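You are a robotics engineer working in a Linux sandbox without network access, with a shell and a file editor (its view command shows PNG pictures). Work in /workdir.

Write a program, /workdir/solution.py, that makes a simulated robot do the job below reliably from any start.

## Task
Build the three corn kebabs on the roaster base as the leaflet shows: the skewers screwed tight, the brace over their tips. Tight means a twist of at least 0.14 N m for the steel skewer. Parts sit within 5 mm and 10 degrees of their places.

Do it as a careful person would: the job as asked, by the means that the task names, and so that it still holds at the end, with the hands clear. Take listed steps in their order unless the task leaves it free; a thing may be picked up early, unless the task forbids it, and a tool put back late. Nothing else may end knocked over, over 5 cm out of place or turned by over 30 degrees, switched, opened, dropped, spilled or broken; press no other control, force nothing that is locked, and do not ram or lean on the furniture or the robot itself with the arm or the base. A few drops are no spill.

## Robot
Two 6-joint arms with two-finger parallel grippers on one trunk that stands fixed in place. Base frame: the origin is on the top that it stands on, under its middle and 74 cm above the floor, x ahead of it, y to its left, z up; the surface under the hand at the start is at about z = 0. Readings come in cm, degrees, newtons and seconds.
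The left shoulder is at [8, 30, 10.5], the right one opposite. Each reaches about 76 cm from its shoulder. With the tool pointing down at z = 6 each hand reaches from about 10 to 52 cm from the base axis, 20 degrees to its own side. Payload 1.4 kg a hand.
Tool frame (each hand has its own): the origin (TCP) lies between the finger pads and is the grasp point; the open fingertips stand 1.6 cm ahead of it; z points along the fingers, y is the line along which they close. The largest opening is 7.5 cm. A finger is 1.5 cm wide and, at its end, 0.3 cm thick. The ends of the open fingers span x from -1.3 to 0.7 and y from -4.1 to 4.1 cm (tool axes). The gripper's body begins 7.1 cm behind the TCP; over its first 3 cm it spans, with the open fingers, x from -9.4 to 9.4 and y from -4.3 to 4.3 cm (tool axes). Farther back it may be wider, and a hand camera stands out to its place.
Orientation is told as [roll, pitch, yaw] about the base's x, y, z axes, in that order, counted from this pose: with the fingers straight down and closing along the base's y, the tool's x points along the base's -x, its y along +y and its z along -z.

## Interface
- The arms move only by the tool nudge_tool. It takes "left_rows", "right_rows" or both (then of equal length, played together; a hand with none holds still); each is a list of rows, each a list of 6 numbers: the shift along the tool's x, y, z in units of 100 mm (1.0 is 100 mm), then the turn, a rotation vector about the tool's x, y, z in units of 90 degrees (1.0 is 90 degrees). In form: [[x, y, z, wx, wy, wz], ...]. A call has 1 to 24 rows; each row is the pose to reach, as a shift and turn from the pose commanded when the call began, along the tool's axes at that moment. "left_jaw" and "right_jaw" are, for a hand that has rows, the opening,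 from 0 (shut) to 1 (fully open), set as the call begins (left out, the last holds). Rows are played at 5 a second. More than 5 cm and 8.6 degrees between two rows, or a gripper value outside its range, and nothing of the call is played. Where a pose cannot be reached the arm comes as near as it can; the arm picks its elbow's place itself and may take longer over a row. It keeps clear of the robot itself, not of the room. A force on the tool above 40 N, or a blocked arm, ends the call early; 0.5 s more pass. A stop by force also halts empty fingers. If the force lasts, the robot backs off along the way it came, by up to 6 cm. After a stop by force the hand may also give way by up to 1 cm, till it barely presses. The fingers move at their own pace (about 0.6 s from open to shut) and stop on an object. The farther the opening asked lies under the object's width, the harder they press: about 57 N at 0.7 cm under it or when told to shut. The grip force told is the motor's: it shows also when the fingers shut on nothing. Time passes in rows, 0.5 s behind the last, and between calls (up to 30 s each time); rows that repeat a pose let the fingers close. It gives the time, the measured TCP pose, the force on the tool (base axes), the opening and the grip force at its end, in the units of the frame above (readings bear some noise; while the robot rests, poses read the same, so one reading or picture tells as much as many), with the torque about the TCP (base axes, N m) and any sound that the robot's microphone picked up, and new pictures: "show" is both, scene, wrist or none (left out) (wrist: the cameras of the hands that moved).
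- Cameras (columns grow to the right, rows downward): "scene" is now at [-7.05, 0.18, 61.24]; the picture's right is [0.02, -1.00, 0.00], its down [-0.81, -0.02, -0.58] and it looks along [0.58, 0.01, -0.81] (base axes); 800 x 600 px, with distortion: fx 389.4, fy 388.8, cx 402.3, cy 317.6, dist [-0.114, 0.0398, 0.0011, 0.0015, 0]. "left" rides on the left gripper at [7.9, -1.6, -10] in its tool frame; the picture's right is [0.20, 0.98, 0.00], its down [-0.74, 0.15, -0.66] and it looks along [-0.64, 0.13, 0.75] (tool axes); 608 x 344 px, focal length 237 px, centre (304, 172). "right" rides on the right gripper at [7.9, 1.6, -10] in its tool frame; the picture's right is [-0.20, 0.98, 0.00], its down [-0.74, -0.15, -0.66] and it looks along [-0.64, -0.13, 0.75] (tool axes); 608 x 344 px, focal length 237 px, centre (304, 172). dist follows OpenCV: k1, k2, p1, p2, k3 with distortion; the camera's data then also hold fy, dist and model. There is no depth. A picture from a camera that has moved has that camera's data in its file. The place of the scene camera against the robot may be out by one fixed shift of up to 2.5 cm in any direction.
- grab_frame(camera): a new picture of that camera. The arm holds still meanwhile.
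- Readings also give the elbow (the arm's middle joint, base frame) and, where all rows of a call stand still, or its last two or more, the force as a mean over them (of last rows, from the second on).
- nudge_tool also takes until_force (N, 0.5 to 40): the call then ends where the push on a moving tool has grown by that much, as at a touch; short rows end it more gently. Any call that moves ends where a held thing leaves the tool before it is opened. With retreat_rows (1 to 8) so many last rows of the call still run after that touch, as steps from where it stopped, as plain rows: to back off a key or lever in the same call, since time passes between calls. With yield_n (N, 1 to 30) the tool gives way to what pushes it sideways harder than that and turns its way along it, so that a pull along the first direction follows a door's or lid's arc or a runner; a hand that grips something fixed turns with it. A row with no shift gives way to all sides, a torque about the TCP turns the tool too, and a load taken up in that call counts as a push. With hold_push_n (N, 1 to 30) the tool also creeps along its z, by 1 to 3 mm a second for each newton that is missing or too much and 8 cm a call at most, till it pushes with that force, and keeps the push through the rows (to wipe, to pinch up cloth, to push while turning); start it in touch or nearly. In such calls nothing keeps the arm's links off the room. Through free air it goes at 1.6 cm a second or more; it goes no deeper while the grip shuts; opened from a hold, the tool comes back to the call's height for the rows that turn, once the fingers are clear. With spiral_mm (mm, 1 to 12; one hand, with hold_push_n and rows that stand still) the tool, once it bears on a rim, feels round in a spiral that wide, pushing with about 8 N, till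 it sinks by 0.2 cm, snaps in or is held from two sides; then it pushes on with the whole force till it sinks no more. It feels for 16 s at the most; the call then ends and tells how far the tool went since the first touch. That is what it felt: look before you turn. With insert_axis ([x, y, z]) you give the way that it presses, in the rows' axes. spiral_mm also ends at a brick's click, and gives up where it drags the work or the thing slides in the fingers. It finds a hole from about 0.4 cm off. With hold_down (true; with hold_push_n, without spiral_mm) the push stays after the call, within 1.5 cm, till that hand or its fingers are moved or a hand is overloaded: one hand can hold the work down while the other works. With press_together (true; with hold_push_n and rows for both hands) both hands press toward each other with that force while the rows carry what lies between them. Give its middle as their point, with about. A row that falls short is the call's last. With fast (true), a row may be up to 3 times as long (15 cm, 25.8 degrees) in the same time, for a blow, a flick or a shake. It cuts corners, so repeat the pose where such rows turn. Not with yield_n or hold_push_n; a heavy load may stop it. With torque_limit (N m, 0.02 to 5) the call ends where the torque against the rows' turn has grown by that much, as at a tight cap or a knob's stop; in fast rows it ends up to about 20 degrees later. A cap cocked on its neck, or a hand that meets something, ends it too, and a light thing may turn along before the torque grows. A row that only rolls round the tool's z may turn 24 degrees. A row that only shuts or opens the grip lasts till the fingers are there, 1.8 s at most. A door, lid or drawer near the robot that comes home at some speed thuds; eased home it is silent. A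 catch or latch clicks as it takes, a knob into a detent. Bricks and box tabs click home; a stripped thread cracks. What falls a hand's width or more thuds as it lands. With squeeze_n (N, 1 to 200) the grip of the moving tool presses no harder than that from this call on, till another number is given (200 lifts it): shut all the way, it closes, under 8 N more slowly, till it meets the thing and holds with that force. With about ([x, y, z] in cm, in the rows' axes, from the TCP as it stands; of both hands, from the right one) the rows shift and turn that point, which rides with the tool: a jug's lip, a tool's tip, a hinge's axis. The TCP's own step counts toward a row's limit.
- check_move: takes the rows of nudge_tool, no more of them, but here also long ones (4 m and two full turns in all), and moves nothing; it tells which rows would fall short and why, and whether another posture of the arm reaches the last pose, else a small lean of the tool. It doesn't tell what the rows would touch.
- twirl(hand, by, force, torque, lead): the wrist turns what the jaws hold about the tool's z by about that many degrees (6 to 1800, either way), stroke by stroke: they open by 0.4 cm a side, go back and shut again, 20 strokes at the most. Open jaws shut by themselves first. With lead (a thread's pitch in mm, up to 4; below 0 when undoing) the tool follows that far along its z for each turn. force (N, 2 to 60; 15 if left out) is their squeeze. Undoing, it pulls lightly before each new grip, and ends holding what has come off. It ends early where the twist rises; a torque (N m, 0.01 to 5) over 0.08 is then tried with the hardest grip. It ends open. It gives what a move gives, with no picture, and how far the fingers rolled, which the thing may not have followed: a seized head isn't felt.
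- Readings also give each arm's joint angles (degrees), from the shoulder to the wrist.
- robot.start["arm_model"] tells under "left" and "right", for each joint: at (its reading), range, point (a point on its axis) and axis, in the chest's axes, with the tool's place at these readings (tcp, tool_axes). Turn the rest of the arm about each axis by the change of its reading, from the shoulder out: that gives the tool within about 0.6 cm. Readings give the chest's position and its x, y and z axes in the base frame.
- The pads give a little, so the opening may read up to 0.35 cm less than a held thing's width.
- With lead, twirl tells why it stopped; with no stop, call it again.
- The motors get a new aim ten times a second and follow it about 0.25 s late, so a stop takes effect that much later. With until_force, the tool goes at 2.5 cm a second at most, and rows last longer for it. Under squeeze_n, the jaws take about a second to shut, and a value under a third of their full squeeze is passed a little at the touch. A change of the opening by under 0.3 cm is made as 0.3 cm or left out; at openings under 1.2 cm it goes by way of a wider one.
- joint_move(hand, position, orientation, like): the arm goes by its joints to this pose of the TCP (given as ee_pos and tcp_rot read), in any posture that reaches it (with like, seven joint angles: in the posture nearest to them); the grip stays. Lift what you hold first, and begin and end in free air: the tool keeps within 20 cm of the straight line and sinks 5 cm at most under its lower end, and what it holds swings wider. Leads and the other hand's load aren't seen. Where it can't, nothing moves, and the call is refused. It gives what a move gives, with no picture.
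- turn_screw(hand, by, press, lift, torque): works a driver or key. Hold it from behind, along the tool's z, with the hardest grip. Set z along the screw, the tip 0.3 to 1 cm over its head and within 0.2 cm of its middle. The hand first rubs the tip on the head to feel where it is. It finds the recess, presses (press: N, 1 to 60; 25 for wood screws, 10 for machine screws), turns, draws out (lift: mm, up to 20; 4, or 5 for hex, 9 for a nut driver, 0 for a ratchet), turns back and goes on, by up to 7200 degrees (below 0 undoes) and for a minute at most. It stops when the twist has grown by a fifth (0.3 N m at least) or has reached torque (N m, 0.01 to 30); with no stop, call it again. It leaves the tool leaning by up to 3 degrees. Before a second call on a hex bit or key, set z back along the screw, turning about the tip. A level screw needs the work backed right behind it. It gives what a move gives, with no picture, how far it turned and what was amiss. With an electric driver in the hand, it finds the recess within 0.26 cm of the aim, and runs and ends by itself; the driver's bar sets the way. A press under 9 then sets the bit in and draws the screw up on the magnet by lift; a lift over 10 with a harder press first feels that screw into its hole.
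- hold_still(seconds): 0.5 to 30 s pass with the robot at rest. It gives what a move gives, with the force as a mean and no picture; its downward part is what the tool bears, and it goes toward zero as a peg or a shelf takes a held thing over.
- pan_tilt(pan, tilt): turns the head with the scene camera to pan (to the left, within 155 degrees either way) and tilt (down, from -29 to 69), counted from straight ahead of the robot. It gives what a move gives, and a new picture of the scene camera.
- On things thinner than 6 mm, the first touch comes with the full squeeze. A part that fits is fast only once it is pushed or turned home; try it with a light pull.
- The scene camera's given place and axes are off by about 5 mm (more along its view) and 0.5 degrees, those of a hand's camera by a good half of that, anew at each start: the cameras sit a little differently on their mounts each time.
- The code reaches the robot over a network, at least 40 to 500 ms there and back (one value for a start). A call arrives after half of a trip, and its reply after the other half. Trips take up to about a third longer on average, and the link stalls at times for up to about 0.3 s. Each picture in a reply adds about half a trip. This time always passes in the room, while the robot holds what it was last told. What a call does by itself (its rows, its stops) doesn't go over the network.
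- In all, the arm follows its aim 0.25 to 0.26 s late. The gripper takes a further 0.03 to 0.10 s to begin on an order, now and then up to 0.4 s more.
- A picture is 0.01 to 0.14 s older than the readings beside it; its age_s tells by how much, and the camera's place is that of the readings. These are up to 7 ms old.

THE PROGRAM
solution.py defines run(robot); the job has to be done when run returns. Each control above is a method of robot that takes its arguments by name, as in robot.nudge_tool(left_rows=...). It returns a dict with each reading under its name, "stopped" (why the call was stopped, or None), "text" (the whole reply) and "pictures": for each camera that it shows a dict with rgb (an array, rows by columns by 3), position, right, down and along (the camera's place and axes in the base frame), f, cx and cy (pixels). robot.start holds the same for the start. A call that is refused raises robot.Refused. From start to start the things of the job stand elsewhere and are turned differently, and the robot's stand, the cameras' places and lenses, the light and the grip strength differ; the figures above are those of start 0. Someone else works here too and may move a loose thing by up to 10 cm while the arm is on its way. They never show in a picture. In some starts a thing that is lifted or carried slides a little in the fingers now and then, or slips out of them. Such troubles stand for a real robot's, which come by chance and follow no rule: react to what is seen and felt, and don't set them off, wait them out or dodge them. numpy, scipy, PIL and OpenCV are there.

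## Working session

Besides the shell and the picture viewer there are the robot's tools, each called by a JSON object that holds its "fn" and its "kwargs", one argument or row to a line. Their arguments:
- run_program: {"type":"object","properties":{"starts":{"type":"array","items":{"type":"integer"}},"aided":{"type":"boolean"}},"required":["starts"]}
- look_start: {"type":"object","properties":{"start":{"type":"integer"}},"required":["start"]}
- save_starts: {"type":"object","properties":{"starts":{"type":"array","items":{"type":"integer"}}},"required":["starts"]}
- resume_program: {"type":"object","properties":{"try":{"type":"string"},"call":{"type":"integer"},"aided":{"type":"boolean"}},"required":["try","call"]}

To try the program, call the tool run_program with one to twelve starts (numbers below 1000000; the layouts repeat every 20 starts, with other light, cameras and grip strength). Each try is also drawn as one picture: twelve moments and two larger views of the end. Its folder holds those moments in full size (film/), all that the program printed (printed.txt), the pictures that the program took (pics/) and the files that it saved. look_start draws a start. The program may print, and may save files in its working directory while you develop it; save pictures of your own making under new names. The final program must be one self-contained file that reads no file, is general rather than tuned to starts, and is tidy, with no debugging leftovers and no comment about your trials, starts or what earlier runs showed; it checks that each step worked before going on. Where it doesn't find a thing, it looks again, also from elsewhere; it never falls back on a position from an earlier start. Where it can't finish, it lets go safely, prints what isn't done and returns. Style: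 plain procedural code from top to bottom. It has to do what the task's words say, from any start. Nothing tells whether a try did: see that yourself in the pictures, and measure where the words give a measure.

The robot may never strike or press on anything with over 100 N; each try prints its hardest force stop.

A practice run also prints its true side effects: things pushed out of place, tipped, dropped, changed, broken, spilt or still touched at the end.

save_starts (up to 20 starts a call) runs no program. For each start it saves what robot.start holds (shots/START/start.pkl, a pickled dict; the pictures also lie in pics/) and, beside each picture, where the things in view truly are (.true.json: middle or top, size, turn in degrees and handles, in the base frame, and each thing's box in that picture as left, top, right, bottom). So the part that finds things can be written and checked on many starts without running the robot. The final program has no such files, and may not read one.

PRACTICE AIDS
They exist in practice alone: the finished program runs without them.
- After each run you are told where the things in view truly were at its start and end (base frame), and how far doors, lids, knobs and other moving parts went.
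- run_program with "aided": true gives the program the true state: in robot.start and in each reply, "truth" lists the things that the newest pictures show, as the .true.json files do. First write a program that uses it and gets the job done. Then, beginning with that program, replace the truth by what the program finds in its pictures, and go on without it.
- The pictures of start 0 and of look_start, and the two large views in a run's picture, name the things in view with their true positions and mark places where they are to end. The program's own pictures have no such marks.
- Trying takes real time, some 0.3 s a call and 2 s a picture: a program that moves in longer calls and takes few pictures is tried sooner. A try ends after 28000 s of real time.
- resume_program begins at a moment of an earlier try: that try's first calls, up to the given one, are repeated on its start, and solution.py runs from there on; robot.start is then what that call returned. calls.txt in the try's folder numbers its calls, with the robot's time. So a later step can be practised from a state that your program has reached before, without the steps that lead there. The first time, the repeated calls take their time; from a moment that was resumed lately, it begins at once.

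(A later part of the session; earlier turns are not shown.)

```bash
cd /workdir; for k in 0 2 4 7 8 9; do echo "== $k"; grep -E "^(take|TROUBLE|put down|DROP|  #)|MOVED|no way" runs/021_start$k/out.txt | grep -v -E "dropped|DROP" | sed 's/  */ /g' | cut -c1-125; done
```

```text
== 0
take skewer right [ 38.05 -18.38 1.21 0.18 -0.4 0. ] pitch 44 n 71 t 118.3
take skewer right [39.72 -9.53 0.02 0.4 0.39 0. ] pitch 44 n 153 t 292.9
take skewer right [ 38.45 -26.28 1.22 -0.1 0.57 0. ] pitch 44 n 192 t 355.3
take skewer right [ 37.16 -17.04 1.23 -0.04 -0.25 0. ] pitch 44 n 281 t 500.1
take skewer right [ 38.82 -34.04 1.2 0.26 -0.27 0. ] pitch 44 n 313 t 559.6
take skewer right [ 34.37 -19.38 1.28 0.15 -0.26 0. ] pitch 44 n 396 t 701.4
== 2
take skewer right [ 44. -13.72 1.3 0.59 -0.04 0. ] pitch 44 n 71 t 99.5
take skewer left [41.91 0.42 0.71 -0.57 -0.12 0. ] pitch 44 n 150 t 249.1
take skewer right [ 43.87 -21.55 1.49 0.12 -0.09 0. ] pitch 44 n 182 t 309.9
take skewer left [39.42 0.53 0.56 -0.9 0.25 0. ] pitch 44 n 265 t 431.8
take skewer right [ 44.1 -29.32 1.23 -0.01 -0.13 0. ] pitch 44 n 286 t 479.3
take skewer right [ 41.04 -14.69 2.75 -88.32 37.89 0. ] pitch 62 n 366 t 602.5
put down skewer [ 24. 4. 0. 0. 0. -97.9] n 375
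take skewer left [ 24. 3.78 0. 0.3 -0.14 -97.9 ] pitch 44 n 386 t 656.1
== 4
take skewer right [47.71 -9.36 1.24 0.1 0.12 0. ] pitch 44 n 71 t 115.8
take skewer left [42.98 5.13 0.71 0.2 0.44 0. ] pitch 44 n 156 t 283.5
take skewer right [ 47.57 -17.08 1.47 -0.98 0.32 0. ] pitch 44 n 185 t 348.1
take skewer right [43.44 -6.85 1.23 0.56 0.34 0. ] pitch 44 n 264 t 484.2
take skewer right [ 47.95 -24.97 1.07 0.61 -0.45 0. ] pitch 44 n 287 t 543.0
take skewer right [42.2 -6.47 1.35 0.11 -0.08 0. ] pitch 44 n 374 t 681.2
== 7
take skewer right [ 42.31 -23.84 1.25 0.48 -0.06 0. ] pitch 44 n 71 t 104.8
take skewer right [ 38.09 -17.72 0. -0.09 0.12 0. ] pitch 44 n 148 t 258.9
take skewer right [ 42.74 -31.6 1.31 0.62 0.08 0. ] pitch 44 n 171 t 301.8
put down skewer [22. -6. 0. 0. 0. 56.24] n 184
 no way out
take skewer right [25.11 -2.37 0.04 0.17 -0.22 0. ] pitch 44 n 262 t 440.3
take skewer right [ 43.27 -39.34 1.31 0.6 0.01 0. ] pitch 44 n 288 t 485.7
put down skewer [22. -6. 0. 0. 0. 66.31] n 303
take skewer right [22.96 -5.09 0.06 0.57 -0.65 0. ] pitch 44 n 413 t 640.0
== 8
take skewer right [ 46.9 -19.76 1.23 -0.35 0.12 0. ] pitch 44 n 71 t 103.4
take skewer right [39.81 -2.41 0.51 0.48 0.29 0. ] pitch 44 n 148 t 254.2
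take skewer right [ 45.5 -27.42 1.28 0.1 -0. 0. ] pitch 44 n 174 t 306.4
take skewer right [37.45 -2.84 0.64 0.32 0.44 0. ] pitch 44 n 253 t 431.6
take skewer right [ 44.19 -35.12 1.17 -0.06 -0.03 0. ] pitch 44 n 300 t 491.7
put down skewer [22. 0. 0. 0. 0. 71.73] n 313
 #318 t524 nudge_tool r [23.83, 1.84, 10.24] F[-0.4, -0.5, 1.8] T[-0.03, 0.02, 0.03] w0.25 g54 stopped in row 16 (right hand)
 #319 t526 nudge_tool r [23.67, 1.64, 9.7] F[-0.4, -0.2, -0.1] T[0.02, 0.01, 0.01] w1.55 g0 stops so far: 1
 no way out
 #320 t528 nudge_tool r [23.58, 1.65, 14.4] F[-1.4, -1.6, -1.0] T[-0.02, 0.03, -0.03] w1.55 g0 stops so far: 1
 #322 t530 nudge_tool r [28.5, -4.21, 18.37] F[-0.5, -0.8, -1.2] T[0.0, -0.02, 0.03] w1.55 g0 stops so far: 1
 #323 t533 nudge_tool r [29.9, -34.02, 20.16] F[0.5, 0.6, -0.7] T[-0.02, -0.01, -0.02] w1.55 g0 stops so far: 1
 #324 t534 joint_move r [29.76, -34.19, 20.12] F[1.5, 0.7, 1.9] T[-0.03, 0.02, -0.02] w1.55 g0 stops so far: 1
 #326 t537 nudge_tool l [26.28, 44.86, 14.84] F[-1.0, -0.8, -0.5] T[0.03, 0.02, -0.01] w7.50 g0 stops so far: 1
 #328 t540 nudge_tool l [34.12, 48.48, 20.33] F[-2.3, -0.6, -1.8] T[0.01, -0.04, -0.01] w7.50 g0 stops so far: 1
 #330 t543 nudge_tool l [29.07, 39.4, 17.45] F[-0.4, 0.7, 0.0] T[-0.02, -0.02, -0.05] w7.50 g0 stops so far: 1
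 #332 t546 nudge_tool l [22.8, 33.99, 12.01] F[1.2, 0.8, 0.5] T[0.02, -0.04, 0.0] w7.50 g0 stops so far: 1
 #334 t548 nudge_tool l [27.97, 29.53, 16.39] F[-2.3, 0.7, -1.7] T[-0.05, -0.05, -0.01] w7.50 g0 stops so far: 1
 #336 t551 nudge_tool l [39.01, 30.09, 20.84] F[-1.1, -0.3, -1.3] T[-0.01, -0.02, 0.02] w7.50 g0 stops so far: 1
 #338 t553 nudge_tool l [43.71, 22.08, 19.5] F[-0.9, 1.1, 0.0] T[-0.01, 0.02, -0.02] w7.50 g0 stops so far: 1
 #340 t559 nudge_tool l [31.09, 24.69, 16.87] F[0.8, -0.1, 0.6] T[0.06, 0.02, 0.05] w7.50 g0 stops so far: 1
 #342 t562 nudge_tool l [44.97, 13.71, 21.43] F[-1.2, 1.4, -0.6] T[0.02, 0.02, -0.03] w7.50 g0 stops so far: 1
 #344 t564 nudge_tool l [31.72, 12.12, 28.62] F[-0.8, 1.6, -3.5] T[-0.02, -0.01, 0.0] w7.50 g0 stops so far: 1
 #346 t567 nudge_tool l [33.73, 0.68, 20.98] F[-0.6, -0.7, 1.6] T[0.02, 0.05, 0.02] w7.50 g0 stops so far: 1
 #348 t569 nudge_tool l [29.6, 4.29, 17.61] F[0.8, -1.3, 0.8] T[0.0, 0.01, 0.05] w7.50 g0 stops so far: 1
 #350 t574 nudge_tool l [27.25, 15.95, 15.04] F[-0.6, -0.6, 0.8] T[0.0, -0.01, -0.05] w7.50 g0 stops so far: 1
 #352 t579 nudge_tool l [14.97, 15.73, 11.52] F[0.6, 0.5, -0.3] T[-0.01, 0.0, 0.01] w7.50 g0 stops so far: 1
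 #354 t583 nudge_tool l [29.83, 34.04, 20.19] F[0.8, -1.0, -1.0] T[0.0, 0.07, -0.03] w7.50 g0 stops so far: 1
 #355 t584 joint_move l [29.75, 34.06, 20.16] F[-0.2, -0.3, 0.4] T[-0.03, -0.01, 0.05] w7.50 g0 stops so far: 1
 #356 t586 nudge_tool r [25.77, -47.26, 15.24] F[-1.3, 1.7, -0.4] T[-0.01, -0.03, -0.01] w7.50 g0 stops so far: 1
 #358 t589 nudge_tool r [35.82, -47.86, 20.94] F[-2.6, 1.4, -1.3] T[-0.01, 0.0, -0.04] w7.50 g0 stops so far: 1
 #360 t593 nudge_tool r [29.95, -37.74, 17.32] F[0.2, 0.0, 0.4] T[0.05, -0.03, 0.01] w7.50 g0 stops so far: 1
 #362 t596 nudge_tool r [20.2, -34.35, 11.06] F[-0.9, -0.6, -0.2] T[-0.03, -0.02, -0.06] w7.50 g0 stops so far: 1
 #364 t598 nudge_tool r [31.44, -28.95, 16.96] F[-0.2, -0.2, 0.0] T[-0.02, -0.05, -0.02] w7.50 g0 stops so far: 1
 #366 t600 nudge_tool r [36.52, -30.23, 18.81] F[-0.4, -0.6, -1.2] T[0.04, 0.02, 0.03] w7.50 g0 stops so far: 1
 #368 t603 nudge_tool r [40.76, -21.02, 20.3] F[-1.0, -1.2, -1.0] T[-0.01, 0.01, 0.04] w7.50 g0 stops so far: 1
 #370 t608 nudge_tool r [31.35, -24.55, 16.09] F[1.0, 0.4, 0.3] T[-0.02, -0.02, -0.03] w7.50 g0 stops so far: 1
 #372 t610 nudge_tool r [43.24, -13.09, 21.45] F[-0.4, -0.1, -1.4] T[-0.03, 0.03, -0.03] w7.50 g0 stops so far: 1
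 #374 t613 nudge_tool r [29.33, -12.85, 26.72] F[-0.6, -0.5, -1.2] T[0.07, -0.02, 0.05] w7.50 g0 stops so far: 1
 #376 t616 nudge_tool r [37.4, -3.21, 20.15] F[-2.1, -2.5, -3.1] T[0.01, -0.04, 0.02] w7.50 g0 stops so far: 1
 #378 t619 nudge_tool r [28.4, -3.23, 18.43] F[1.0, 1.8, 2.0] T[-0.01, -0.01, -0.03] w7.50 g0 stops so far: 1
 #380 t623 nudge_tool r [23.96, -17.14, 15.67] F[0.4, 0.6, 1.2] T[0.02, -0.01, 0.0] w7.50 g0 stops so far: 1
 #384 t627 nudge_tool r [16.38, -17.87, 11.49] F[1.4, 0.6, 0.1] T[-0.01, -0.02, 0.01] w7.50 g0 stops so far: 1
 #387 t631 nudge_tool r [29.75, -34.22, 20.3] F[0.6, 0.3, -0.9] T[-0.02, 0.0, 0.0] w7.50 g0 stops so far: 1
 #388 t632 joint_move r [29.73, -34.16, 20.26] F[-1.6, 0.6, -1.5] T[0.05, -0.04, -0.01] w7.50 g0 stops so far: 1
take skewer right [22.64 -0.24 0.02 0.01 -0.65 0. ] pitch 44 n 388 t 632.1
 #389 t645 nudge_tool r [22.0, -7.65, 13.88] F[-1.0, 0.4, -0.7] T[-0.01, -0.03, -0.05] w1.44 g0 stops so far: 1
 #390 t646 nudge_tool r [20.86, -3.42, 9.22] F[1.1, 0.3, 1.9] T[-0.06, -0.02, -0.01] w1.44 g0 stops so far: 1
 #392 t649 nudge_tool r [22.04, -1.18, 5.65] F[0.2, 0.4, 0.3] T[-0.05, 0.0, 0.03] w1.44 g0 stops so far: 1
 #393 t650 nudge_tool r [22.26, -0.83, 5.05] F[0.5, 0.0, 0.9] T[0.01, -0.01, -0.03] w1.44 g0 stops so far: 1
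 #394 t652 nudge_tool r [22.33, -0.8, 5.01] F[0.0, -0.8, 0.8] T[-0.04, 0.04, -0.02] w0.42 g54 stops so far: 1
 #396 t655 nudge_tool r [22.21, -1.12, 7.53] F[-0.2, 0.1, -1.4] T[-0.02, 0.03, -0.01] w0.42 g54 stops so far: 1
 #398 t658 nudge_tool r [23.47, 4.74, 10.62] F[-0.8, -1.4, -2.4] T[-0.01, -0.03, -0.01] w0.42 g54 stops so far: 1
 #399 t660 nudge_tool r [33.67, -4.74, 9.46] F[1.5, 1.8, -0.9] T[-0.03, 0.01, 0.0] w0.42 g54 stops so far: 1
 #402 t663 nudge_tool r [33.8, -4.85, 7.28] F[-1.0, -0.2, -0.8] T[0.03, -0.01, -0.04] w0.42 g54 stops so far: 1
 #403 t664 nudge_tool r [33.82, -4.78, 7.33] F[-0.6, -0.3, -0.1] T[-0.01, 0.03, 0.0] w0.42 g54 stops so far: 1
 #404 t665 nudge_tool r [34.01, -4.62, 7.61] F[1.2, 0.8, 0.5] T[-0.09, 0.03, 0.03] w0.42 g54 stops so far: 1
 #407 t667 nudge_tool r [33.72, -4.81, 7.27] F[0.7, 0.1, 0.7] T[0.02, 0.0, -0.04] w0.42 g54 stops so far: 1
 #408 t668 nudge_tool r [33.78, -4.79, 7.49] F[-0.2, 0.3, -2.4] T[0.04, 0.0, 0.0] w0.42 g54 stops so far: 1
 #409 t669 nudge_tool r [33.86, -4.68, 7.5] F[-1.0, -2.0, -1.6] T[-0.04, 0.06, 0.02] w0.42 g54 stops so far: 1
 #410 t670 nudge_tool r [33.89, -4.78, 7.48] F[1.2, 0.9, 0.0] T[-0.04, -0.02, -0.02] w0.42 g54 stops so far: 1
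 #411 t671 nudge_tool r [33.8, -4.7, 7.52] F[0.6, -0.1, -1.2] T[-0.02, -0.02, 0.03] w0.42 g54 stops so far: 1
 #412 t672 nudge_tool r [33.88, -4.63, 7.61] F[0.7, -0.6, -1.6] T[0.01, 0.01, 0.0] w0.42 g54 stops so far: 1
 #415 t674 nudge_tool r [33.94, -4.57, 7.57] F[-1.9, -2.8, -1.9] T[0.04, -0.01, 0.02] w0.42 g54 stops so far: 1
 #416 t675 nudge_tool r [33.77, -4.42, 7.43] F[0.8, 0.2, 0.3] T[-0.02, 0.01, 0.01] w0.42 g54 stops so far: 1
 #417 t676 nudge_tool r [33.92, -4.53, 7.45] F[-1.7, -0.2, -0.9] T[0.0, 0.04, -0.01] w0.42 g54 stops so far: 1
 #418 t677 nudge_tool r [33.88, -4.53, 7.38] F[0.2, -1.1, -0.5] T[0.0, -0.04, -0.03] w0.42 g54 stops so far: 1
 #419 t678 nudge_tool r [33.97, -4.47, 7.46] F[1.5, 1.6, -2.0] T[0.04, -0.03, -0.01] w0.42 g54 stops so far: 1
 #422 t681 nudge_tool r [34.03, -4.45, 6.38] F[-2.8, -2.6, 9.1] T[-0.01, 0.31, -0.02] w0.42 g54 stops so far: 1
 #424 t684 nudge_tool r [34.03, -4.42, 6.45] F[0.4, 0.4, -0.7] T[0.01, 0.01, -0.01] w1.62 g0 stops so far: 1
 #426 t686 nudge_tool r [31.7, -6.41, 10.18] F[0.4, -0.1, 0.0] T[0.04, -0.02, 0.02] w1.62 g0 stops so far: 1
 #427 t688 nudge_tool r [31.69, -6.39, 10.27] F[-0.6, -0.6, -0.2] T[-0.01, -0.02, 0.02] w2.63 g0 stops so far: 1
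 #428 t690 nudge_tool r [31.64, -6.45, 14.66] F[-0.4, 0.4, -1.1] T[0.02, -0.01, 0.02] w2.63 g0 stops so far: 1
 #429 t692 nudge_tool r [29.7, -34.27, 20.24] F[-1.5, 0.9, -2.1] T[0.03, -0.04, 0.01] w2.63 g0 stops so far: 1
 #430 t693 joint_move r [29.68, -34.26, 20.2] F[0.2, 1.1, 1.5] T[-0.01, 0.07, 0.0] w2.63 g0 stops so far: 1
== 9
take skewer right [ 42.22 -13.18 1.23 0.03 -0.24 0. ] pitch 44 n 71 t 105.9
take skewer right [41.33 -4.83 0.1 -0.1 -0.09 0. ] pitch 44 n 150 t 265.2
take skewer right [ 42.37 -20.96 1.22 0.09 -0.39 0. ] pitch 44 n 182 t 326.9
take skewer left [34.63 6.26 0.76 0. 0.12 0. ] pitch 44 n 264 t 455.6
take skewer right [ 42.48 -28.84 1.32 -0.39 -0.35 0. ] pitch 44 n 298 t 516.7
TROUBLE no skewer is found within reach n 383 t 648.2
take skewer left [39.15 -6.05 1.24 -1.51 69.91 0. ] pitch 50 n 447 t 768.1
put down skewer [ 20. 6. 0. 0. 0. 150.26] n 457
take skewer left [ 19.98 6.11 0. -0.22 -0.28 150.26] pitch 44 n 503 t 835.3
```

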